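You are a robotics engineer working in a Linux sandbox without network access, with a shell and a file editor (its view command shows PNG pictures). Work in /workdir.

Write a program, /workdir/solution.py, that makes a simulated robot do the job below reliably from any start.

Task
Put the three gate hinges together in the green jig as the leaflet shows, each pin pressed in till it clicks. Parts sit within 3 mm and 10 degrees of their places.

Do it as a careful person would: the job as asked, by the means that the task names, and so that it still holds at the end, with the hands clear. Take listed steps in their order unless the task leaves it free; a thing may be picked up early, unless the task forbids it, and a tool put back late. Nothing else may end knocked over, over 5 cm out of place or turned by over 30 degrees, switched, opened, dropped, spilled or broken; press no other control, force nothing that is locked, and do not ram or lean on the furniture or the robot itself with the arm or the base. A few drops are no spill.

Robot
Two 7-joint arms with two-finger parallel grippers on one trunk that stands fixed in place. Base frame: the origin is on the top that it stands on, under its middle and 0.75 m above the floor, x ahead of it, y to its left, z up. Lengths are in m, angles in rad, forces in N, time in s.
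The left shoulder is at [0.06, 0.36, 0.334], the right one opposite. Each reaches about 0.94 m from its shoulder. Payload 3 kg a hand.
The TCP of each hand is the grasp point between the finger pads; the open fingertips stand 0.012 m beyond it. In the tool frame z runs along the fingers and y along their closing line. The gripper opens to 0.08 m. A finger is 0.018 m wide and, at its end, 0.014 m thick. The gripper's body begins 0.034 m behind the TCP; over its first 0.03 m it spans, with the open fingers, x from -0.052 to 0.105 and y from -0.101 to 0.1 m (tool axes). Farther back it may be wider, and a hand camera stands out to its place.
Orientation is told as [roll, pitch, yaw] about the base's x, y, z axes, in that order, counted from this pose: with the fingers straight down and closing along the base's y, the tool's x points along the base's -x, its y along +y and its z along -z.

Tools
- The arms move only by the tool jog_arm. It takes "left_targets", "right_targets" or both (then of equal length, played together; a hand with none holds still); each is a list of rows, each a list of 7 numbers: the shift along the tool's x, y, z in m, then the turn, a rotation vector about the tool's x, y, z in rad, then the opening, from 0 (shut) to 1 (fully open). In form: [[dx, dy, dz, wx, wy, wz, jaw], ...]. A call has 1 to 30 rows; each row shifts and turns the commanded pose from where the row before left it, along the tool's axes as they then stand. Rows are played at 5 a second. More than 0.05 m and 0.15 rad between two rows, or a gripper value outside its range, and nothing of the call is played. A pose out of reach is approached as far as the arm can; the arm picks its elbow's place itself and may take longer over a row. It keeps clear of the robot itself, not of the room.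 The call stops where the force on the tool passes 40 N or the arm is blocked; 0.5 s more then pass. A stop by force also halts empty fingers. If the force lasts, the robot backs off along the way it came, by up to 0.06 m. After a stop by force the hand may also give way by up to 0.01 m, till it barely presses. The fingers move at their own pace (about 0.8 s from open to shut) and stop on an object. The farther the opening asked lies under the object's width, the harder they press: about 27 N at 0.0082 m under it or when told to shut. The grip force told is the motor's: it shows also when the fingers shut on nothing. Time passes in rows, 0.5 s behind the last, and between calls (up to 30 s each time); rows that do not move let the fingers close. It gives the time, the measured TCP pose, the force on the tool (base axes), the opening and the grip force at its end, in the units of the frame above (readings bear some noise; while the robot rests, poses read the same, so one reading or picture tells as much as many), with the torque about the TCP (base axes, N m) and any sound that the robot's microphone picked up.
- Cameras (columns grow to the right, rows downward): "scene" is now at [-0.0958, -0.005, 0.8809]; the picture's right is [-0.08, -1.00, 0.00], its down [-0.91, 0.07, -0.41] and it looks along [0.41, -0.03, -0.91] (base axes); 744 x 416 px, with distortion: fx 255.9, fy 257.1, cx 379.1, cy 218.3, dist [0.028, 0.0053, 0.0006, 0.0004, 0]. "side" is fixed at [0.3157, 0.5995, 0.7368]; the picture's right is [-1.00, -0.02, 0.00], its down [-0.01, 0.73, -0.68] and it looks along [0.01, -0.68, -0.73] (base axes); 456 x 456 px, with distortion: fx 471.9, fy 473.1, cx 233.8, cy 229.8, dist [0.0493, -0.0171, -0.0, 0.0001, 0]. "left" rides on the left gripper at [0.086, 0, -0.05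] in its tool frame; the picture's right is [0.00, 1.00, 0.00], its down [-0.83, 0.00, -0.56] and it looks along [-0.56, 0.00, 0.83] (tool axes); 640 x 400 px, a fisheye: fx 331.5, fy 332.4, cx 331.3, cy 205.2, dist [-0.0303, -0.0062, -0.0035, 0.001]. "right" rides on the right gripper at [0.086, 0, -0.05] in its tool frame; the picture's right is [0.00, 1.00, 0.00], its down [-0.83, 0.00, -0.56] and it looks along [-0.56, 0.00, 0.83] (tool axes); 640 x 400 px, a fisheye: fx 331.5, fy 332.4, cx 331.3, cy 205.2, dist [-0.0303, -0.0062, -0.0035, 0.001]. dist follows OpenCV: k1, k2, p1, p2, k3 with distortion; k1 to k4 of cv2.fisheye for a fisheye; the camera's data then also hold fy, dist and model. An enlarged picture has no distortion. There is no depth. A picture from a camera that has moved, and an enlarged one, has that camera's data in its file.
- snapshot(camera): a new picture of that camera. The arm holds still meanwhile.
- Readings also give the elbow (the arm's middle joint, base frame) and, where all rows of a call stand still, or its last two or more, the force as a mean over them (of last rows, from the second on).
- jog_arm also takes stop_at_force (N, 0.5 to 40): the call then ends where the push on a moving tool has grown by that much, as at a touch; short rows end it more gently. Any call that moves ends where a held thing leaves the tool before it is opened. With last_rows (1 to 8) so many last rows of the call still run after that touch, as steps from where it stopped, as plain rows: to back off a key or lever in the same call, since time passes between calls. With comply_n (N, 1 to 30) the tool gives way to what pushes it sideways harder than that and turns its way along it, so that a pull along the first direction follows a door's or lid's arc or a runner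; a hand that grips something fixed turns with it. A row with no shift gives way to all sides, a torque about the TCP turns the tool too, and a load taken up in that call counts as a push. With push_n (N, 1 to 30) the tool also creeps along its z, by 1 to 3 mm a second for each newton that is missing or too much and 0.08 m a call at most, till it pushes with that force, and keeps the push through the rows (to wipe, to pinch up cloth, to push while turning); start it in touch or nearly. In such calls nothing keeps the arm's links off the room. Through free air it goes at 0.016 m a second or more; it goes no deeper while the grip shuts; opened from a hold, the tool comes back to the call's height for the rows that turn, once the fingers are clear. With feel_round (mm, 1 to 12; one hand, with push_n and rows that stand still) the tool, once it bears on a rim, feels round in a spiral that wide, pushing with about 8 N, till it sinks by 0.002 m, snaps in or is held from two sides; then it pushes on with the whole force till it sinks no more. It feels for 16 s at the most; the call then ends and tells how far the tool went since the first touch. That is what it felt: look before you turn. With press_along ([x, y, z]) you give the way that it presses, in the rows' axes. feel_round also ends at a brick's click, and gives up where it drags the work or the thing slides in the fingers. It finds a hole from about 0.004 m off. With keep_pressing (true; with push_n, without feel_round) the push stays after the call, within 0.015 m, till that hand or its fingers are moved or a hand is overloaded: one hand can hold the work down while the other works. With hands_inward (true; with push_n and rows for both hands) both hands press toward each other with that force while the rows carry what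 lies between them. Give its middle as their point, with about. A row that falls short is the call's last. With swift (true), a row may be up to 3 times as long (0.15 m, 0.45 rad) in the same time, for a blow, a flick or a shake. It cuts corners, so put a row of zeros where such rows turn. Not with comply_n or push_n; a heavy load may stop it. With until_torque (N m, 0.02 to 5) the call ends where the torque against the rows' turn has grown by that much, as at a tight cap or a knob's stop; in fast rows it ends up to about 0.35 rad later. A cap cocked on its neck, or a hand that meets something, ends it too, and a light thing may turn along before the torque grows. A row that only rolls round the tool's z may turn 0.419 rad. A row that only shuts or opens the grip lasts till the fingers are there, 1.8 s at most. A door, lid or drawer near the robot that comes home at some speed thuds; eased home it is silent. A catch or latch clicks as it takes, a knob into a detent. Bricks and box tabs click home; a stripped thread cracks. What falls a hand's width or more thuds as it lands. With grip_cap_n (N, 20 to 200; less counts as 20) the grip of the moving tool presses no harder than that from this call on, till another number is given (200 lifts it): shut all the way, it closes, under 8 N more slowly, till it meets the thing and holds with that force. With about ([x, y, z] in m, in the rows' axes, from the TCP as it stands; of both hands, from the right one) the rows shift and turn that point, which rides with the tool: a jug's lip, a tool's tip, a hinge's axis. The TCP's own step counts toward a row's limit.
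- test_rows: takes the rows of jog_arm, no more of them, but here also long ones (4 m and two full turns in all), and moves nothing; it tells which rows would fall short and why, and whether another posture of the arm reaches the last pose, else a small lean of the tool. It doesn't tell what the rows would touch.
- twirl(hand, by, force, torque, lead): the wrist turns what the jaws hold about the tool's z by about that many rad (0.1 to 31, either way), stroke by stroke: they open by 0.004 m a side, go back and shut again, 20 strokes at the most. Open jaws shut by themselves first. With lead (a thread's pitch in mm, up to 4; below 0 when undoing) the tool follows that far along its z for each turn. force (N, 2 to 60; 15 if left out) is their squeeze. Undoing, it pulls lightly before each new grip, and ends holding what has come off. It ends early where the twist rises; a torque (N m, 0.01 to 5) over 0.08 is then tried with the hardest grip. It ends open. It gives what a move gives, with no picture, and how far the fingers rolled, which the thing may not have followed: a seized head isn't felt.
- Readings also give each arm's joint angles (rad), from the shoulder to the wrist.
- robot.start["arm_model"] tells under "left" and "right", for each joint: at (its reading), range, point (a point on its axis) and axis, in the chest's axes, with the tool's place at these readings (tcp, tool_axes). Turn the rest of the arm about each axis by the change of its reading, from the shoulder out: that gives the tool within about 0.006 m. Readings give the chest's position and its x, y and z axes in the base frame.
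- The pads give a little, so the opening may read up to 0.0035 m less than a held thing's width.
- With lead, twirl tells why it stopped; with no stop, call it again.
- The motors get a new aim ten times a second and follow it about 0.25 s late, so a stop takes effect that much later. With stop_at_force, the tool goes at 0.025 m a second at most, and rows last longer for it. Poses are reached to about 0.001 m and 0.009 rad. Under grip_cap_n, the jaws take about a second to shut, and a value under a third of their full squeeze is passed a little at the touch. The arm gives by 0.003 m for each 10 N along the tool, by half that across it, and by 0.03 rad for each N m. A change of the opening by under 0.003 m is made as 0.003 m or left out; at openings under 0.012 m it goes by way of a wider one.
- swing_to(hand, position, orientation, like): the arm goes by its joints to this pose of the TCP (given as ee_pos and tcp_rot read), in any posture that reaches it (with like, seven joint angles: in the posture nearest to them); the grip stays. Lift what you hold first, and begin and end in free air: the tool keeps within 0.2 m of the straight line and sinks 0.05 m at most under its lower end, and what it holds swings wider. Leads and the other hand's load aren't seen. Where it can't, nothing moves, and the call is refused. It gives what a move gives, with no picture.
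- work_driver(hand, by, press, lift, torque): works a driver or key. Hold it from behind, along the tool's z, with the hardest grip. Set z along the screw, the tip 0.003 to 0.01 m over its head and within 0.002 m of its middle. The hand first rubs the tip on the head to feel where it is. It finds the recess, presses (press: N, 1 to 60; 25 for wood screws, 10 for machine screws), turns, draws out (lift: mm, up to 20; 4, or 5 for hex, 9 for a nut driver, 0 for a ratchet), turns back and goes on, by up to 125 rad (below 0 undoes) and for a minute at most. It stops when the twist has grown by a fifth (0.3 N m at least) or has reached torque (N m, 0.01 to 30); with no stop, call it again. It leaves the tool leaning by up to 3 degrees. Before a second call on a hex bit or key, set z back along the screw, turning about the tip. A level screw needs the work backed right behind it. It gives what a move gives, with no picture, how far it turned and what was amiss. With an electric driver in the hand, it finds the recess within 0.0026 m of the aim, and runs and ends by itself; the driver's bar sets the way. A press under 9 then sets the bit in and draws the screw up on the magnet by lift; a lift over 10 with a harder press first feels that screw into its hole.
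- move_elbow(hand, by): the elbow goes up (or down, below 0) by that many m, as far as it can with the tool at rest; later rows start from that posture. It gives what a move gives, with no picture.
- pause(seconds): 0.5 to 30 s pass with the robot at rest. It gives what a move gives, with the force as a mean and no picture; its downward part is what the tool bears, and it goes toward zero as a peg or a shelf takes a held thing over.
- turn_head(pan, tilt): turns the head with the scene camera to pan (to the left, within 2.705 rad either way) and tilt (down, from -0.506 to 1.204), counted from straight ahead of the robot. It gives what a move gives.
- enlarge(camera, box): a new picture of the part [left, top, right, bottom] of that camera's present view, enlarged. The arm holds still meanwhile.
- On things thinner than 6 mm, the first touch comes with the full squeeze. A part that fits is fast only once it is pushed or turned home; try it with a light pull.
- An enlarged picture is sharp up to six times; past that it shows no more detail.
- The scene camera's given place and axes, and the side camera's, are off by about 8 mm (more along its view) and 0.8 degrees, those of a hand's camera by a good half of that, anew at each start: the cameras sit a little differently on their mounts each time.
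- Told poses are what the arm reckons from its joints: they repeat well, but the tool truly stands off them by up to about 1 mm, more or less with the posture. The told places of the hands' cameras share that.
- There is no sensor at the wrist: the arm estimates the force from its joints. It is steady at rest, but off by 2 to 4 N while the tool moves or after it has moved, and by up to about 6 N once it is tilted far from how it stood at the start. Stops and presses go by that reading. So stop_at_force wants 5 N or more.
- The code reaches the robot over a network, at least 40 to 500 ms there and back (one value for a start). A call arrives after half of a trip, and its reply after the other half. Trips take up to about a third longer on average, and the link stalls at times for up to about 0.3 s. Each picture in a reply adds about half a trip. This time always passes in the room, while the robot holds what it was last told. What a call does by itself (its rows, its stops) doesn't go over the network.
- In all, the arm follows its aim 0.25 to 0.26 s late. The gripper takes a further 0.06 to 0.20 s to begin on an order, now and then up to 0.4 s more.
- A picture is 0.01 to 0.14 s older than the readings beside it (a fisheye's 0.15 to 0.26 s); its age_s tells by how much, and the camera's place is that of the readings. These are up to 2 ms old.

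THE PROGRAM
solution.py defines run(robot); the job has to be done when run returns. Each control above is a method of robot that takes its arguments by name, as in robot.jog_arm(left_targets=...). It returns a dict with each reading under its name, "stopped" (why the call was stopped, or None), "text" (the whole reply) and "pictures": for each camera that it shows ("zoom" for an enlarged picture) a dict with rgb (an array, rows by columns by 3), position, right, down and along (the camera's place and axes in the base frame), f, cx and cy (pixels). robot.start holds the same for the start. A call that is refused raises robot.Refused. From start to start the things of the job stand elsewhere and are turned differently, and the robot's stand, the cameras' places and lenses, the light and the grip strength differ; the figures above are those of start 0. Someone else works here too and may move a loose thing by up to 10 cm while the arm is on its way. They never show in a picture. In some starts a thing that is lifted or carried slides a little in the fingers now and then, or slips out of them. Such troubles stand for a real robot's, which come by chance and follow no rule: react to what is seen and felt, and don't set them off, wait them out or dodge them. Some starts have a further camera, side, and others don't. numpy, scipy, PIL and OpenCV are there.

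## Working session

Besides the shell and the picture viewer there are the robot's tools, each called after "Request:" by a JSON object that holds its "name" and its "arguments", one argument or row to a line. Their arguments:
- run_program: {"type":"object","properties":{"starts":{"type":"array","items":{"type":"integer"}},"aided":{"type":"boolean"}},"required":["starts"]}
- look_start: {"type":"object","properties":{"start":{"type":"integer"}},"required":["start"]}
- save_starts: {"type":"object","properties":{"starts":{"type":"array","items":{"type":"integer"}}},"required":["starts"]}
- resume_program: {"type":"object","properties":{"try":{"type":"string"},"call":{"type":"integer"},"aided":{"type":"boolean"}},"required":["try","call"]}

Start 0 reads:
time_s: 0.0
left_ee_pos: [0.5045, 0.2791, 0.2486]
left_tcp_rot: [0.0, 0.0, 0.0]
left_force: [0.0, 0.0, 0.0]
left_moment: [0.0, 0.0, 0.0]
left_gripper_width: 0.08
left_grip_force: 0.1
left_joint angles: [0.099, -0.169, 0.08, 2.498, 0.019, 0.813, 0.166]
left_elbow: [0.0869, 0.351, 0.6589]
right_ee_pos: [0.6641, -0.2062, 0.3015]
right_tcp_rot: [-0.001, 0.0, -0.002]
right_force: [0.0, 0.0, 0.0]
right_moment: [0.0, 0.0, 0.0]
right_gripper_width: 0.08
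right_grip_force: 0.1
right_joint angles: [0.187, 0.251, 0.068, 1.819, -0.019, 1.072, 0.262]
right_elbow: [0.2149, -0.3251, 0.6198]
chest position: [0.0001, -0.0001, 0.3341]
chest axes: [[1.0, 0.0, 0.0], [0.0, 1.0, 0.0], [0.0, 0.0, 1.0]]
head pan, tilt: [-0.079, 1.143]
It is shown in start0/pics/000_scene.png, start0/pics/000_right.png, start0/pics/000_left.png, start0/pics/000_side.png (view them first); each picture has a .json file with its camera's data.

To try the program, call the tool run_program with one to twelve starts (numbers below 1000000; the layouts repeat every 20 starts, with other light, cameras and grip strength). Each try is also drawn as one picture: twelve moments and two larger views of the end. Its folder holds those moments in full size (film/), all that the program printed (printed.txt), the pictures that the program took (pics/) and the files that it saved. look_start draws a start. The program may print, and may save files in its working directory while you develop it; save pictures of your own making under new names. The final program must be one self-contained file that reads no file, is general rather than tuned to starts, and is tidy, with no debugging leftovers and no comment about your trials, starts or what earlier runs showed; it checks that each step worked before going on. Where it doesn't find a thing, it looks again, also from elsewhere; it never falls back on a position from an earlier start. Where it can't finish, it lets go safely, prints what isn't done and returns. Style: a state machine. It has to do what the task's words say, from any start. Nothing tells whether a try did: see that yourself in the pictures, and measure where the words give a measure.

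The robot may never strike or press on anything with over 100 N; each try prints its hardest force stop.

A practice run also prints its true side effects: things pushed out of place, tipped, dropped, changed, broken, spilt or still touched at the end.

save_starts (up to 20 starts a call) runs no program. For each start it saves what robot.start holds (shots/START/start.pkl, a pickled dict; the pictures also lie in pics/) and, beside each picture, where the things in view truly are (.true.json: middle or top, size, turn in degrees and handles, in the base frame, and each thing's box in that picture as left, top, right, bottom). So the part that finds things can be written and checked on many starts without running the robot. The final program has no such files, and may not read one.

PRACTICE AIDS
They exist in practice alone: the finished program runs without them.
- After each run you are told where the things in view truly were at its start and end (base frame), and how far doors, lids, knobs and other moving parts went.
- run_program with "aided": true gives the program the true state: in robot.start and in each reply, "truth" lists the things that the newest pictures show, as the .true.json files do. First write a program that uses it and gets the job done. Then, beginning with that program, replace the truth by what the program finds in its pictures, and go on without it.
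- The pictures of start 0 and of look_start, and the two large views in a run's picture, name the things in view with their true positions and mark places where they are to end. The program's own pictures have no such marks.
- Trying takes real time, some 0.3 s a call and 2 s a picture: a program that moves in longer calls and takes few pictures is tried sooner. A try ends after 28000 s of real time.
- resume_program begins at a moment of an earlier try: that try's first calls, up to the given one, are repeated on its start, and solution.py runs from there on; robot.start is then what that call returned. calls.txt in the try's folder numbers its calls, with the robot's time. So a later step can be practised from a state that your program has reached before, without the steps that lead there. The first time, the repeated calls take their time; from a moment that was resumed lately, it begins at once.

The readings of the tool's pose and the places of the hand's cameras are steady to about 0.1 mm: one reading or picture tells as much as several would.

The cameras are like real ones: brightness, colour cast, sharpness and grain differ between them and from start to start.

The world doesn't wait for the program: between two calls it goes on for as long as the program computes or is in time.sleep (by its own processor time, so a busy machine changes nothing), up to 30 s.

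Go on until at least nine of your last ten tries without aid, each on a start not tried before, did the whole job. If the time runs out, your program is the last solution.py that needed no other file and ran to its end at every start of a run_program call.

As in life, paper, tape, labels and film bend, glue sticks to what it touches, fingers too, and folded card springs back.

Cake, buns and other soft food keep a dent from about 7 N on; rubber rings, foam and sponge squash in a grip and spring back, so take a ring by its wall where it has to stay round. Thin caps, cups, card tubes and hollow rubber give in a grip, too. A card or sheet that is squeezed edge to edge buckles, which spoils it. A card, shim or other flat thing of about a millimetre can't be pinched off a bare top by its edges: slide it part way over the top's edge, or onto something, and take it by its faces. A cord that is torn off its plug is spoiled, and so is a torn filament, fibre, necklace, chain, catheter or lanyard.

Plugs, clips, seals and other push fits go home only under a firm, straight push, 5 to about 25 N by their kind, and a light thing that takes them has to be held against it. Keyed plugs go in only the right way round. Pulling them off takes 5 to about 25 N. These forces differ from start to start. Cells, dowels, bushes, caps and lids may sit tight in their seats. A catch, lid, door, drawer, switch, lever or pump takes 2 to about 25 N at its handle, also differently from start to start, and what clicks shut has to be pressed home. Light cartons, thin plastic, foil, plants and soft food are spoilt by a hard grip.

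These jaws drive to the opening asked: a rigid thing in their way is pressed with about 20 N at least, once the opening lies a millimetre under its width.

```bash
cd /workdir; ls -laR . | head -50; cat start0/pics/*.json
```

```text
.:
total 16
drwxr-xr-x  4 agent agent 4096 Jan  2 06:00 .
drwxr-xr-x 22 root  root  4096 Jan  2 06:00 ..
drwxr-xr-x  2 agent agent 4096 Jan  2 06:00 pics
drwxr-xr-x  3 agent agent 4096 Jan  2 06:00 start0

./pics:
total 8
drwxr-xr-x 2 agent agent 4096 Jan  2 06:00 .
drwxr-xr-x 4 agent agent 4096 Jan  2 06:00 ..

./start0:
total 12
drwxr-xr-x 3 agent agent 4096 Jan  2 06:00 .
drwxr-xr-x 4 agent agent 4096 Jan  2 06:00 ..
drwxr-xr-x 2 agent agent 4096 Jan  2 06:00 pics

./start0/pics:
total 1324
drwxr-xr-x 2 agent agent   4096 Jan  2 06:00 .
drwxr-xr-x 3 agent agent   4096 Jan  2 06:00 ..
-rw-r--r-- 1 agent agent    272 Jan  1  1970 000_left.json
-rw-r--r-- 1 agent agent 376922 Jan  1  1970 000_left.png
-rw-r--r-- 1 agent agent    273 Jan  1  1970 000_right.json
-rw-r--r-- 1 agent agent 259964 Jan  1  1970 000_right.png
-rw-r--r-- 1 agent agent    276 Jan  1  1970 000_scene.json
-rw-r--r-- 1 agent agent 398454 Jan  1  1970 000_scene.png
-rw-r--r-- 1 agent agent    275 Jan  1  1970 000_side.json
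-rw-r--r-- 1 agent agent 285936 Jan  1  1970 000_side.png
{"position": [0.4188, 0.2788, 0.2992], "right": [0.0005, 1.0, -0.0001], "down": [0.827, -0.0004, 0.5622], "along": [0.5622, -0.0004, -0.827], "f": 331.5, "cx": 331.3, "cy": 205.2, "fy": 332.4, "dist": [-0.0303, -0.0062, -0.0035, 0.001], "model": "fisheye", "age_s": 0.233}{"position": [0.5769, -0.2054, 0.352], "right": [0.0017, 1.0, 0.0004], "down": [0.8265, -0.0017, 0.5629], "along": [0.5629, -0.0005, -0.8265], "f": 331.5, "cx": 331.3, "cy": 205.2, "fy": 332.4, "dist": [-0.0303, -0.0062, -0.0035, 0.001], "model": "fisheye", "age_s": 0.165}{"position": [-0.0958, -0.005, 0.8809], "right": [-0.0784, -0.9969, 0.0], "down": [-0.9073, 0.0714, -0.4145], "along": [0.4132, -0.0325, -0.9101], "f": 255.9, "cx": 379.1, "cy": 218.3, "fy": 257.1, "dist": [0.028, 0.0053, 0.0006, 0.0004, 0], "model": "radial", "age_s": 0.126}{"position": [0.3157, 0.5995, 0.7368], "right": [-0.9999, -0.0167, 0.0], "down": [-0.0122, 0.7334, -0.6796], "along": [0.0113, -0.6796, -0.7335], "f": 471.9, "cx": 233.8, "cy": 229.8, "fy": 473.1, "dist": [0.0493, -0.0171, -0.0, 0.0001, 0], "model": "radial", "age_s": 0.111}
```

View /workdir/start0/pics/000_scene.png

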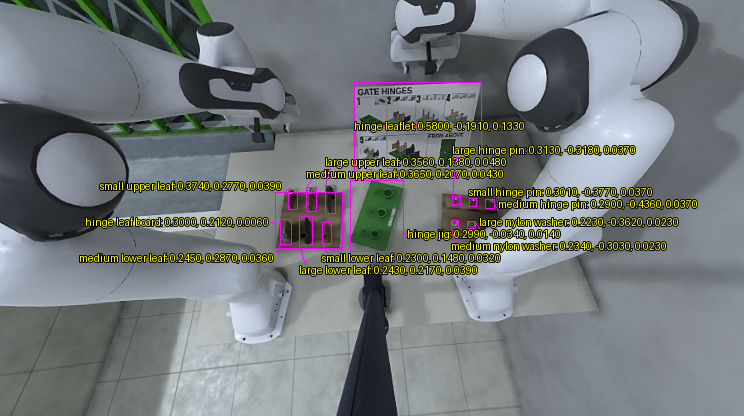

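View /workdir/start0/pics/000_right.png

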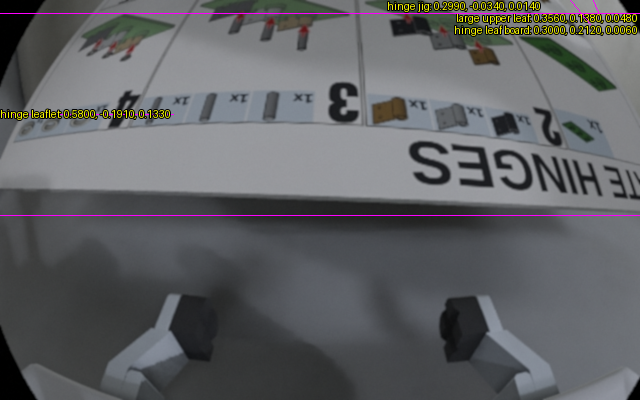

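View /workdir/start0/pics/000_left.png

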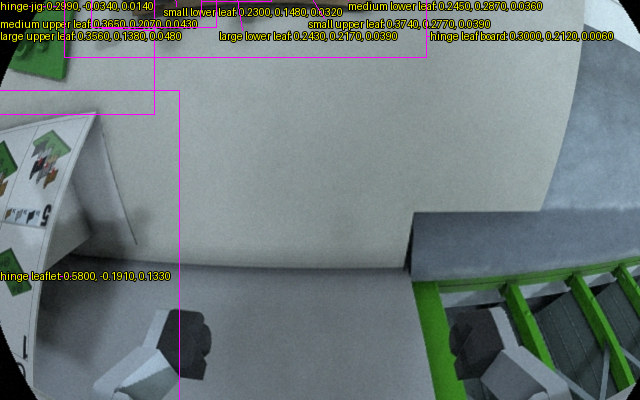

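View /workdir/start0/pics/000_side.png

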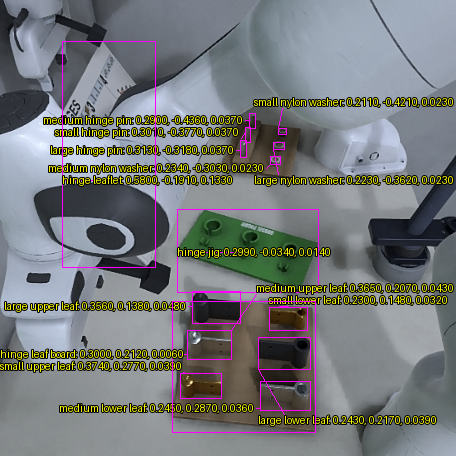

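Request:
{"name": "save_starts", "arguments": {
  "starts": [0,1,2,3,4,5,6,7,8,9,10,11,12,13,14,15,16,17,18,19]
}}

```text
shots/0: start.pkl, pics/000_scene.true.json, pics/000_right.true.json, pics/000_left.true.json, pics/000_side.true.json
shots/1: start.pkl, pics/000_scene.true.json, pics/000_right.true.json, pics/000_left.true.json, pics/000_side.true.json
shots/2: start.pkl, pics/000_scene.true.json, pics/000_right.true.json, pics/000_left.true.json, pics/000_side.true.json
shots/3: start.pkl, pics/000_scene.true.json, pics/000_right.true.json, pics/000_left.true.json, pics/000_side.true.json
shots/4: start.pkl, pics/000_scene.true.json, pics/000_right.true.json, pics/000_left.true.json, pics/000_side.true.json
shots/5: start.pkl, pics/000_scene.true.json, pics/000_right.true.json, pics/000_left.true.json, pics/000_side.true.json
shots/6: start.pkl, pics/000_scene.true.json, pics/000_right.true.json, pics/000_left.true.json, pics/000_side.true.json
shots/7: start.pkl, pics/000_scene.true.json, pics/000_right.true.json, pics/000_left.true.json, pics/000_side.true.json
shots/8: start.pkl, pics/000_scene.true.json, pics/000_right.true.json, pics/000_left.true.json, pics/000_side.true.json
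shots/9: start.pkl, pics/000_scene.true.json, pics/000_right.true.json, pics/000_left.true.json, pics/000_side.true.json
shots/10: start.pkl, pics/000_scene.true.json, pics/000_right.true.json, pics/000_left.true.json, pics/000_side.true.json
shots/11: start.pkl, pics/000_scene.true.json, pics/000_right.true.json, pics/000_left.true.json, pics/000_side.true.json
shots/12: start.pkl, pics/000_scene.true.json, pics/000_right.true.json, pics/000_left.true.json, pics/000_side.true.json
shots/13: start.pkl, pics/000_scene.true.json, pics/000_right.true.json, pics/000_left.true.json, pics/000_side.true.json
shots/14: start.pkl, pics/000_scene.true.json, pics/000_right.true.json, pics/000_left.true.json, pics/000_side.true.json
shots/15: start.pkl, pics/000_scene.true.json, pics/000_right.true.json, pics/000_left.true.json, pics/000_side.true.json
shots/16: start.pkl, pics/000_scene.true.json, pics/000_right.true.json, pics/000_left.true.json, pics/000_side.true.json
shots/17: start.pkl, pics/000_scene.true.json, pics/000_right.true.json, pics/000_left.true.json, pics/000_side.true.json
shots/18: start.pkl, pics/000_scene.true.json, pics/000_right.true.json, pics/000_left.true.json, pics/000_side.true.json
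shots/19: start.pkl, pics/000_scene.true.json, pics/000_right.true.json, pics/000_left.true.json, pics/000_side.true.json
```

```bash
cd /workdir; ls shots shots/0 shots/0/pics; cat shots/0/pics/*scene.true.json; nproc; free -g; python3 -c "import cv2, scipy, numpy; print(cv2.__version__, scipy.__version__, numpy.__version__)"; pip list 2>/dev/null
```

```text
shots:
0
1
10
11
12
13
14
15
16
17
18
19
2
3
4
5
6
7
8
9

shots/0:
pics
start.pkl

shots/0/pics:
000_left.json
000_left.png
000_left.true.json
000_right.json
000_right.png
000_right.true.json
000_scene.json
000_scene.png
000_scene.true.json
000_side.json
000_side.png
000_side.true.json
{"time_s": 0.0, "things": [{"name": "hinge jig", "centre": [0.299, -0.034, 0.014], "size": [0.26, 0.13, 0.028], "yaw": -21.0, "tilt": 0, "foot_top_z": [0.0, 0.028], "box": [350, 180, 403, 251]}, {"name": "small lower leaf", "centre": [0.23, 0.148, 0.032], "size": [0.021, 0.063, 0.042], "yaw": -95.0, "tilt": 0, "foot_top_z": [0.011, 0.053], "box": [322, 222, 331, 243]}, {"name": "small nylon washer", "centre": [0.211, -0.421, 0.023], "size": [0.02, 0.021, 0.005], "yaw": -101.0, "tilt": 0, "foot_top_z": [0.02, 0.025]}, {"name": "small upper leaf", "centre": [0.374, 0.277, 0.039], "size": [0.021, 0.063, 0.056], "yaw": -95.0, "tilt": 0, "foot_top_z": [0.011, 0.067], "box": [288, 189, 297, 209]}, {"name": "medium lower leaf", "centre": [0.245, 0.287, 0.036], "size": [0.024, 0.073, 0.049], "yaw": -95.0, "tilt": 0, "foot_top_z": [0.011, 0.06], "box": [280, 219, 291, 244]}, {"name": "medium nylon washer", "centre": [0.234, -0.303, 0.023], "size": [0.023, 0.024, 0.005], "yaw": -101.0, "tilt": 0, "foot_top_z": [0.02, 0.025], "box": [451, 220, 458, 227]}, {"name": "medium upper leaf", "centre": [0.365, 0.207, 0.043], "size": [0.024, 0.073, 0.065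], "yaw": -95.0, "tilt": 0, "foot_top_z": [0.011, 0.076], "box": [306, 187, 316, 211]}, {"name": "large lower leaf", "centre": [0.243, 0.217, 0.039], "size": [0.027, 0.083, 0.056], "yaw": -95.0, "tilt": 0, "foot_top_z": [0.011, 0.067], "box": [299, 216, 312, 245]}, {"name": "large nylon washer", "centre": [0.223, -0.362, 0.023], "size": [0.026, 0.027, 0.005], "yaw": -101.0, "tilt": 0, "foot_top_z": [0.02, 0.025], "box": [467, 221, 475, 228]}, {"name": "large upper leaf", "centre": [0.356, 0.138, 0.048], "size": [0.027, 0.083, 0.073], "yaw": -95.0, "tilt": 0, "foot_top_z": [0.011, 0.084], "box": [325, 185, 335, 213]}, {"name": "small hinge pin", "centre": [0.301, -0.377, 0.037], "size": [0.012, 0.012, 0.052], "yaw": -11.0, "tilt": 0, "foot_top_z": [0.011, 0.063], "box": [469, 198, 476, 206]}, {"name": "medium hinge pin", "centre": [0.29, -0.436, 0.037], "size": [0.014, 0.014, 0.052], "yaw": -11.0, "tilt": 0, "foot_top_z": [0.011, 0.063], "box": [485, 199, 494, 208]}, {"name": "large hinge pin", "centre": [0.313, -0.318, 0.037], "size": [0.016, 0.016, 0.052], "yaw": -11.0, "tilt": 0, "foot_top_z": [0.011, 0.063], "box": [452, 196, 460, 204]}, {"name": "hinge leaflet", "centre": [0.58, -0.191, 0.133], "size": [0.42, 0.193, 0.265], "yaw": -92.0, "tilt": 0, "foot_top_z": [0.0, 0.265], "box": [354, 82, 481, 171]}, {"name": "hinge leaf board", "centre": [0.3, 0.212, 0.006], "size": [0.22, 0.22, 0.011], "yaw": -95.0, "tilt": 0, "foot_top_z": [0.0, 0.011], "box": [275, 192, 342, 248]}]}2
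               total        used        free      shared  buff/cache   available
Mem:               3           0           3           0           0           3
Swap:              0           0           0
4.12.0 1.16.1 2.3.5
```

```bash
cd /workdir; cat > inspect0.py <<'E'
import pickle, json, numpy as np
s=pickle.load(open('shots/0/start.pkl','rb'))
for k,v in s.items():
    if k=='pictures':
        for c,p in v.items(): print(c,{a:(b if a!='rgb' else b.shape) for a,b in p.items()})
    else: print(k,repr(v)[:3000])
for i in range(20):
    s=pickle.load(open(f'shots/{i}/start.pkl','rb'))
    t={}
    import glob
    for f in glob.glob(f'shots/{i}/pics/*.true.json'):
        for x in json.load(open(f))['things']: t[x['name']]=x
    print('----',i,s['left_ee_pos'],s['right_ee_pos'],s['left_tcp_rot'],s['right_tcp_rot'], s['pictures']['scene']['position'], s.get('head pan, tilt'), list(s['pictures']))
    for n in sorted(t): print('   ',n,t[n]['centre'],t[n]['size'],t[n]['yaw'],t[n]['foot_top_z'])
E
python3 inspect0.py > insp.txt; head -150 insp.txt
```

```text
stopped None
text 'time_s: 0.0\nleft_ee_pos: [0.5045, 0.2791, 0.2486]\nleft_tcp_rot: [0.0, 0.0, 0.0]\nleft_force: [0.0, 0.0, 0.0]\nleft_moment: [0.0, 0.0, 0.0]\nleft_gripper_width: 0.08\nleft_grip_force: 0.1\nleft_joint angles: [0.099, -0.169, 0.08, 2.498, 0.019, 0.813, 0.166]\nleft_elbow: [0.0869, 0.351, 0.6589]\nright_ee_pos: [0.6641, -0.2062, 0.3015]\nright_tcp_rot: [-0.001, 0.0, -0.002]\nright_force: [0.0, 0.0, 0.0]\nright_moment: [0.0, 0.0, 0.0]\nright_gripper_width: 0.08\nright_grip_force: 0.1\nright_joint angles: [0.187, 0.251, 0.068, 1.819, -0.019, 1.072, 0.262]\nright_elbow: [0.2149, -0.3251, 0.6198]\nchest position: [0.0001, -0.0001, 0.3341]\nchest axes: [[1.0, 0.0, 0.0], [0.0, 1.0, 0.0], [0.0, 0.0, 1.0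]]\nhead pan, tilt: [-0.079, 1.143]'
time_s 0.0
left_ee_pos [0.5045, 0.2791, 0.2486]
left_tcp_rot [0.0, 0.0, 0.0]
left_force [0.0, 0.0, 0.0]
left_moment [0.0, 0.0, 0.0]
left_gripper_width 0.08
left_grip_force 0.1
left_joint angles [0.099, -0.169, 0.08, 2.498, 0.019, 0.813, 0.166]
left_elbow [0.0869, 0.351, 0.6589]
right_ee_pos [0.6641, -0.2062, 0.3015]
right_tcp_rot [-0.001, 0.0, -0.002]
right_force [0.0, 0.0, 0.0]
right_moment [0.0, 0.0, 0.0]
right_gripper_width 0.08
right_grip_force 0.1
right_joint angles [0.187, 0.251, 0.068, 1.819, -0.019, 1.072, 0.262]
right_elbow [0.2149, -0.3251, 0.6198]
chest position [0.0001, -0.0001, 0.3341]
chest axes [[1.0, 0.0, 0.0], [0.0, 1.0, 0.0], [0.0, 0.0, 1.0]]
head pan, tilt [-0.079, 1.143]
scene {'position': array([-0.0958, -0.005 ,  0.8809]), 'right': array([-0.0784, -0.9969,  0.    ]), 'down': array([-0.9073,  0.0714, -0.4145]), 'along': array([ 0.4132, -0.0325, -0.9101]), 'f': 255.9, 'cx': 379.1, 'cy': 218.3, 'fy': 257.1, 'dist': array([0.028 , 0.0053, 0.0006, 0.0004, 0.    ]), 'model': 'radial', 'age_s': 0.126, 'rgb': (416, 744, 3)}
right {'position': array([ 0.5769, -0.2054,  0.352 ]), 'right': array([1.7e-03, 1.0e+00, 4.0e-04]), 'down': array([ 0.8265, -0.0017,  0.5629]), 'along': array([ 5.629e-01, -5.000e-04, -8.265e-01]), 'f': 331.5, 'cx': 331.3, 'cy': 205.2, 'fy': 332.4, 'dist': array([-0.0303, -0.0062, -0.0035,  0.001 ]), 'model': 'fisheye', 'age_s': 0.165, 'rgb': (400, 640, 3)}
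left {'position': array([0.4188, 0.2788, 0.2992]), 'right': array([ 5.e-04,  1.e+00, -1.e-04]), 'down': array([ 8.270e-01, -4.000e-04,  5.622e-01]), 'along': array([ 5.622e-01, -4.000e-04, -8.270e-01]), 'f': 331.5, 'cx': 331.3, 'cy': 205.2, 'fy': 332.4, 'dist': array([-0.0303, -0.0062, -0.0035,  0.001 ]), 'model': 'fisheye', 'age_s': 0.233, 'rgb': (400, 640, 3)}
side {'position': array([0.3157, 0.5995, 0.7368]), 'right': array([-0.9999, -0.0167,  0.    ]), 'down': array([-0.0122,  0.7334, -0.6796]), 'along': array([ 0.0113, -0.6796, -0.7335]), 'f': 471.9, 'cx': 233.8, 'cy': 229.8, 'fy': 473.1, 'dist': array([ 0.0493, -0.0171, -0.    ,  0.0001,  0.    ]), 'model': 'radial', 'age_s': 0.111, 'rgb': (456, 456, 3)}
arm_model {'left': {'at': [0.09896, -0.16947, 0.08098, 2.49704, 0.01885, 0.8142, 0.16633], 'range': [[-2.86234, 2.86234], [-1.72788, 1.72788], [-2.86234, 2.86234], [0.10472, 3.03687], [-2.86234, 2.86234], [-0.57596, 3.12414], [-3.64774, 2.07694]], 'point': [[0.06, 0.36, 0.0], [0.06, 0.36, 0.0], [0.007, 0.3653, 0.3115], [0.087, 0.3506, 0.3254], [0.4178, 0.2937, 0.1216], [0.4178, 0.2937, 0.1216], [0.5046, 0.2791, 0.0145]], 'axis': [[0.0, 0.0, -1.0], [0.0988, 0.9951, 0.0], [0.1678, -0.0167, -0.9857], [0.1778, 0.984, 0.0136], [-0.7168, 0.12, 0.6869], [0.1651, 0.9863, 0.0], [0.0006, -0.0001, 1.0]], 'slides': [False, False, False, False, False, False, False], 'tcp': [0.5045, 0.2791, -0.0855], 'tool_axes': [[-1.0, -0.0004, 0.0006], [-0.0004, 1.0, 0.0001], [-0.0006, 0.0001, -1.0]]}, 'right': {'at': [0.1871, 0.25185, 0.06737, 1.81811, -0.01833, 1.07216, 0.26215], 'range': [[-2.86234, 2.86234], [-1.72788, 1.72788], [-2.86234, 2.86234], [0.10472, 3.03687], [-2.86234, 2.86234], [-0.57596, 3.12414], [-3.64774, 2.07694]], 'point': [[0.06, -0.36, 0.0], [0.06, -0.36, 0.0], [0.1374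, -0.3453, 0.3061], [0.2147, -0.3251, 0.2855], [0.579, -0.2292, 0.1744], [0.579, -0.2292, 0.1744], [0.664, -0.2064, 0.0674]], 'axis': [[0.0, 0.0, 1.0], [-0.1861, 0.9825, 0.0], [0.2449, 0.0464, 0.9684], [-0.2497, 0.9682, 0.0168], [0.8484, 0.2271, -0.4782], [-0.2582, 0.9661, 0.0006], [0.0, 0.0006, -1.0]], 'slides': [False, False, False, False, False, False, False], 'tcp': [0.664, -0.2063, -0.0326], 'tool_axes': [[-1.0, 0.001, 0.0], [0.001, 1.0, 0.0006], [0.0, 0.0006, -1.0]]}}
---- 0 [0.5045, 0.2791, 0.2486] [0.6641, -0.2062, 0.3015] [0.0, 0.0, 0.0] [-0.001, 0.0, -0.002] [-0.0958 -0.005   0.8809] [-0.079, 1.143] ['scene', 'right', 'left', 'side']
    hinge jig [0.299, -0.034, 0.014] [0.26, 0.13, 0.028] -21.0 [0.0, 0.028]
    hinge leaf board [0.3, 0.212, 0.006] [0.22, 0.22, 0.011] -95.0 [0.0, 0.011]
    hinge leaflet [0.58, -0.191, 0.133] [0.42, 0.193, 0.265] -92.0 [0.0, 0.265]
    large hinge pin [0.313, -0.318, 0.037] [0.016, 0.016, 0.052] -11.0 [0.011, 0.063]
    large lower leaf [0.243, 0.217, 0.039] [0.027, 0.083, 0.056] -95.0 [0.011, 0.067]
    large nylon washer [0.223, -0.362, 0.023] [0.026, 0.027, 0.005] -101.0 [0.02, 0.025]
    large upper leaf [0.356, 0.138, 0.048] [0.027, 0.083, 0.073] -95.0 [0.011, 0.084]
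    medium hinge pin [0.29, -0.436, 0.037] [0.014, 0.014, 0.052] -11.0 [0.011, 0.063]
    medium lower leaf [0.245, 0.287, 0.036] [0.024, 0.073, 0.049] -95.0 [0.011, 0.06]
    medium nylon washer [0.234, -0.303, 0.023] [0.023, 0.024, 0.005] -101.0 [0.02, 0.025]
    medium upper leaf [0.365, 0.207, 0.043] [0.024, 0.073, 0.065] -95.0 [0.011, 0.076]
    small hinge pin [0.301, -0.377, 0.037] [0.012, 0.012, 0.052] -11.0 [0.011, 0.063]
    small lower leaf [0.23, 0.148, 0.032] [0.021, 0.063, 0.042] -95.0 [0.011, 0.053]
    small nylon washer [0.211, -0.421, 0.023] [0.02, 0.021, 0.005] -101.0 [0.02, 0.025]
    small upper leaf [0.374, 0.277, 0.039] [0.021, 0.063, 0.056] -95.0 [0.011, 0.067]
---- 1 [0.4924, 0.3532, 0.3053] [0.5817, -0.1489, 0.2755] [0.0, 0.0, 0.0] [0.0, 0.0, 0.0] [0.2444 0.7113 0.6704] None ['scene', 'right', 'left', 'side']
    hinge jig [0.255, -0.033, 0.014] [0.26, 0.13, 0.028] 86.0 [0.0, 0.028]
    hinge leaf board [0.31, 0.26, 0.006] [0.22, 0.22, 0.011] -96.0 [0.0, 0.011]
    hinge leaflet [0.552, 0.033, 0.133] [0.42, 0.193, 0.265] -88.0 [0.0, 0.265]
    hinge pin board [0.323, -0.295, 0.014] [0.2, 0.17, 0.027] -81.0 [0.0, 0.027]
    large hinge pin [0.354, -0.229, 0.037] [0.016, 0.016, 0.052] 9.0 [0.011, 0.063]
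    large lower leaf [0.253, 0.265, 0.039] [0.027, 0.083, 0.056] -96.0 [0.011, 0.067]
    large nylon washer [0.284, -0.301, 0.023] [0.026, 0.027, 0.005] -81.0 [0.02, 0.025]
    large upper leaf [0.365, 0.184, 0.048] [0.027, 0.083, 0.073] -96.0 [0.011, 0.084]
    medium hinge pin [0.372, -0.348, 0.037] [0.014, 0.014, 0.052] 9.0 [0.011, 0.063]
    medium lower leaf [0.256, 0.335, 0.036] [0.024, 0.073, 0.049] -96.0 [0.011, 0.06]
    medium nylon washer [0.275, -0.241, 0.023] [0.023, 0.024, 0.005] -81.0 [0.02, 0.025]
    medium upper leaf [0.375, 0.253, 0.043] [0.024, 0.073, 0.065] -96.0 [0.011, 0.076]
    small hinge pin [0.363, -0.289, 0.037] [0.012, 0.012, 0.052] 9.0 [0.011, 0.063]
    small lower leaf [0.239, 0.196, 0.032] [0.021, 0.063, 0.042] -96.0 [0.011, 0.053]
    small nylon washer [0.292, -0.36, 0.023] [0.02, 0.021, 0.005] -81.0 [0.02, 0.025]
    small upper leaf [0.385, 0.323, 0.039] [0.021, 0.063, 0.056] -96.0 [0.011, 0.067]
---- 2 [0.4923, 0.3564, 0.3049] [0.5552, -0.0719, 0.2919] [0.0, 0.0, 0.0] [0.0, -0.004, 0.002] [ 0.4607 -0.4629  0.8834] None ['scene', 'right', 'left', 'side']
    hinge jig [0.316, -0.022, 0.014] [0.26, 0.13, 0.028] -14.0 [0.0, 0.028]
    hinge leaf board [0.306, 0.249, 0.006] [0.22, 0.22, 0.011] -97.0 [0.0, 0.011]
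    hinge leaflet [0.584, -0.038, 0.133] [0.42, 0.193, 0.265] -87.0 [0.0, 0.265]
    hinge pin board [0.303, -0.273, 0.014] [0.2, 0.17, 0.027] -99.0 [0.0, 0.027]
    large hinge pin [0.352, -0.22, 0.037] [0.016, 0.016, 0.052] -9.0 [0.011, 0.063]
    large lower leaf [0.25, 0.255, 0.039] [0.027, 0.083, 0.056] -97.0 [0.011, 0.067]
    large nylon washer [0.264, -0.267, 0.023] [0.026, 0.027, 0.005] -99.0 [0.02, 0.025]
    large upper leaf [0.36, 0.172, 0.048] [0.027, 0.083, 0.073] -97.0 [0.011, 0.084]
    medium hinge pin [0.333, -0.339, 0.037] [0.014, 0.014, 0.052] -9.0 [0.011, 0.063]
    medium lower leaf [0.254, 0.325, 0.036] [0.024, 0.073, 0.049] -97.0 [0.011, 0.06]
    medium nylon washer [0.273, -0.207, 0.023] [0.023, 0.024, 0.005] -99.0 [0.02, 0.025]
    medium upper leaf [0.371, 0.241, 0.043] [0.024, 0.073, 0.065] -97.0 [0.011, 0.076]
    small hinge pin [0.343, -0.279, 0.037] [0.012, 0.012, 0.052] -9.0 [0.011, 0.063]
    small lower leaf [0.235, 0.187, 0.032] [0.021, 0.063, 0.042] -97.0 [0.011, 0.053]
    small nylon washer [0.254, -0.326, 0.023] [0.02, 0.021, 0.005] -99.0 [0.02, 0.025]
    small upper leaf [0.383, 0.31, 0.039] [0.021, 0.063, 0.056] -97.0 [0.011, 0.067]
---- 3 [0.6188, 0.271, 0.2584] [0.4984, -0.2302, 0.3247] [0.0, 0.0, 0.0] [0.0, -0.002, 0.0] [-0.0619  0.3123  0.909 ] None ['scene', 'right', 'left', 'side']
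    hinge jig [0.268, -0.075, 0.014] [0.26, 0.13, 0.028] -5.0 [0.0, 0.028]
    hinge leaf board [0.3, 0.171, 0.006] [0.22, 0.22, 0.011] -95.0 [0.0, 0.011]
    hinge leaflet [0.541, -0.084, 0.133] [0.42, 0.193, 0.265] -92.0 [0.0, 0.265]
    hinge pin board [0.245, -0.348, 0.014] [0.2, 0.17, 0.027] -85.0 [0.0, 0.027]
    large hinge pin [0.28, -0.285, 0.037] [0.016, 0.016, 0.052] 5.0 [0.011, 0.063]
    large lower leaf [0.244, 0.176, 0.039] [0.027, 0.083, 0.056] -95.0 [0.011, 0.067]
    large nylon washer [0.205, -0.351, 0.023] [0.026, 0.027, 0.005] -85.0 [0.02, 0.025]
    large upper leaf [0.356, 0.096, 0.048] [0.027, 0.083, 0.073] -95.0 [0.011, 0.084]
    medium hinge pin [0.29, -0.405, 0.037] [0.014, 0.014, 0.052] 5.0 [0.011, 0.063]
    medium lower leaf [0.246, 0.246, 0.036] [0.024, 0.073, 0.049] -95.0 [0.011, 0.06]
    medium nylon washer [0.2, -0.291, 0.023] [0.023, 0.024, 0.005] -85.0 [0.02, 0.025]
    medium upper leaf [0.366, 0.165, 0.043] [0.024, 0.073, 0.065] -95.0 [0.011, 0.076]
    small hinge pin [0.285, -0.345, 0.037] [0.012, 0.012, 0.052] 5.0 [0.011, 0.063]
    small lower leaf [0.231, 0.106, 0.032] [0.021, 0.063, 0.042] -95.0 [0.011, 0.053]
    small nylon washer [0.21, -0.411, 0.023] [0.02, 0.021, 0.005] -85.0 [0.02, 0.025]
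    small upper leaf [0.375, 0.235, 0.039] [0.021, 0.063, 0.056] -95.0 [0.011, 0.067]
---- 4 [0.526, 0.4357, 0.2568] [0.4675, -0.1285, 0.251] [0.001, -0.002, -0.002] [0.0, 0.0, 0.002] [0.2956 0.764  0.7469] None ['scene', 'right', 'left', 'side']
    hinge jig [0.27, -0.046, 0.014] [0.26, 0.13, 0.028] 37.0 [0.0, 0.028]
    hinge leaf board [0.303, 0.266, 0.006] [0.22, 0.22, 0.011] -91.0 [0.0, 0.011]
    hinge leaflet [0.58, -0.09, 0.133] [0.42, 0.193, 0.265] -97.0 [0.0, 0.265]
    hinge pin board [0.305, -0.338, 0.014] [0.2, 0.17, 0.027] -56.0 [0.0, 0.027]
    large hinge pin [0.305, -0.266, 0.037] [0.016, 0.016, 0.052] 34.0 [0.011, 0.063]
    large lower leaf [0.246, 0.267, 0.039] [0.027, 0.083, 0.056] -91.0 [0.011, 0.067]
    large nylon washer [0.272, -0.361, 0.023] [0.026, 0.027, 0.005] -56.0 [0.02, 0.025]
    large upper leaf [0.363, 0.195, 0.048] [0.027, 0.083, 0.073] -91.0 [0.011, 0.084]
    medium hinge pin [0.372, -0.365, 0.037] [0.014, 0.014, 0.052] 34.0 [0.011, 0.063]
    medium lower leaf [0.244, 0.337, 0.036] [0.024, 0.073, 0.049] -91.0 [0.011, 0.06]
    medium nylon washer [0.239, -0.311, 0.023] [0.023, 0.024, 0.005] -56.0 [0.02, 0.025]
    medium upper leaf [0.368, 0.264, 0.043] [0.024, 0.073, 0.065] -91.0 [0.011, 0.076]
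    small hinge pin [0.338, -0.315, 0.037] [0.012, 0.012, 0.052] 34.0 [0.011, 0.063]
    small lower leaf [0.237, 0.197, 0.032] [0.021, 0.063, 0.042] -91.0 [0.011, 0.053]
    small nylon washer [0.306, -0.41, 0.023] [0.02, 0.021, 0.005] -56.0 [0.02, 0.025]
    small upper leaf [0.373, 0.334, 0.039] [0.021, 0.063, 0.056] -91.0 [0.011, 0.067]
---- 5 [0.4694, 0.3053, 0.2848] [0.6278, -0.1382, 0.3117] [0.0, 0.0, 0.0] [0.005, 0.002, -0.007] [-0.0961 -0.0013  0.8805] [-0.021, 1.15] ['scene', 'right', 'left', 'side']
    hinge jig [0.24, -0.015, 0.014] [0.26, 0.13, 0.028] 78.0 [0.0, 0.028]
    hinge leaf board [0.315, 0.25, 0.006] [0.22, 0.22, 0.011] -90.0 [0.0, 0.011]
    hinge leaflet [0.572, 0.079, 0.133] [0.42, 0.193, 0.265] -94.0 [0.0, 0.265]
    large hinge pin [0.289, -0.252, 0.037] [0.016, 0.016, 0.052] 23.0 [0.011, 0.063]
    large lower leaf [0.258, 0.25, 0.039] [0.027, 0.083, 0.056] -90.0 [0.011, 0.067]
    large nylon washer [0.24, -0.339, 0.023] [0.026, 0.027, 0.005] -67.0 [0.02, 0.025]
    large upper leaf [0.377, 0.18, 0.048] [0.027, 0.083, 0.073] -90.0 [0.011, 0.084]
    medium hinge pin [0.337, -0.362, 0.037] [0.014, 0.014, 0.052] 23.0 [0.011, 0.063]
    medium lower leaf [0.254, 0.32, 0.036] [0.024, 0.073, 0.049] -90.0 [0.011, 0.06]
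    medium nylon washer [0.216, -0.284, 0.023] [0.023, 0.024, 0.005] -67.0 [0.02, 0.025]
    medium upper leaf [0.38, 0.25, 0.043] [0.024, 0.073, 0.065] -90.0 [0.011, 0.076]
    small hinge pin [0.313, -0.307, 0.037] [0.012, 0.012, 0.052] 23.0 [0.011, 0.063]
    small lower leaf [0.251, 0.18, 0.032] [0.021, 0.063, 0.042] -90.0 [0.011, 0.053]
    small nylon washer [0.263, -0.394, 0.023] [0.02, 0.021, 0.005] -67.0 [0.02, 0.025]
    small upper leaf [0.384, 0.32, 0.039] [0.021, 0.063, 0.056] -90.0 [0.011, 0.067]
---- 6 [0.5185, 0.2155, 0.2787] [0.4879, -0.1991, 0.3425] [0.0, 0.0, -0.005] [0.0, 0.0, 0.0] [-0.0174  0.0828  0.9976] None ['scene', 'right', 'left', 'side']
    hinge jig [0.205, -0.073, 0.014] [0.26, 0.13, 0.028] -20.0 [0.0, 0.028]
    hinge leaf board [0.21, 0.175, 0.006] [0.22, 0.22, 0.011] -95.0 [0.0, 0.011]
    hinge leaflet [0.473, -0.101, 0.133] [0.42, 0.193, 0.265] -91.0 [0.0, 0.265]
    large hinge pin [0.267, -0.322, 0.037] [0.016, 0.016, 0.052] -4.0 [0.011, 0.063]
    large lower leaf [0.153, 0.179, 0.039] [0.027, 0.083, 0.056] -95.0 [0.011, 0.067]
    large nylon washer [0.184, -0.377, 0.023] [0.026, 0.027, 0.005] -94.0 [0.02, 0.025]
    large upper leaf [0.266, 0.1, 0.048] [0.027, 0.083, 0.073] -95.0 [0.011, 0.084]
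    medium hinge pin [0.26, -0.442, 0.037] [0.014, 0.014, 0.052] -4.0 [0.011, 0.063]
    medium lower leaf [0.155, 0.249, 0.036] [0.024, 0.073, 0.049] -95.0 [0.011, 0.06]
    medium nylon washer [0.187, -0.318, 0.023] [0.023, 0.024, 0.005] -94.0 [0.02, 0.025]
    medium upper leaf [0.275, 0.169, 0.043] [0.024, 0.073, 0.065] -95.0 [0.011, 0.076]
    small hinge pin [0.264, -0.382, 0.037] [0.012, 0.012, 0.052] -4.0 [0.011, 0.063]
    small lower leaf [0.14, 0.11, 0.032] [0.021, 0.063, 0.042] -95.0 [0.011, 0.053]
    small nylon washer [0.18, -0.437, 0.023] [0.02, 0.021, 0.005] -94.0 [0.02, 0.025]
    small upper leaf [0.284, 0.239, 0.039] [0.021, 0.063, 0.056] -95.0 [0.011, 0.067]
---- 7 [0.4377, 0.349, 0.3275] [0.5166, -0.1355, 0.2865] [0.0, 0.0, 0.0] [-0.001, 0.0, 0.0] [0.1538 0.621  0.7624] None ['scene', 'right', 'left', 'side']
    hinge jig [0.317, -0.014, 0.014] [0.26, 0.13, 0.028] 80.0 [0.0, 0.028]
    hinge leaf board [0.306, 0.277, 0.006] [0.22, 0.22, 0.011] -102.0 [0.0, 0.011]
    hinge leaflet [0.566, -0.107, 0.133] [0.42, 0.193, 0.265] -85.0 [0.0, 0.265]
    hinge pin board [0.263, -0.312, 0.014] [0.2, 0.17, 0.027] -87.0 [0.0, 0.027]
    large hinge pin [0.3, -0.25, 0.037] [0.016, 0.016, 0.052] 3.0 [0.011, 0.063]
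    large lower leaf [0.25, 0.289, 0.039] [0.027, 0.083, 0.056] -102.0 [0.011, 0.067]
```

```bash
cd /workdir; python3 -c "
from PIL import Image
for k in range(4):
    W=Image.new('RGB',(744*2,416*3))
    for j in range(5):
        i=k*5+j
        W.paste(Image.open(f'shots/{i}/pics/000_scene.png'),((j%2)*744,(j//2)*416))
    W.save(f'pics/scenes{k}.png')
"
```

```text
(no output)
```

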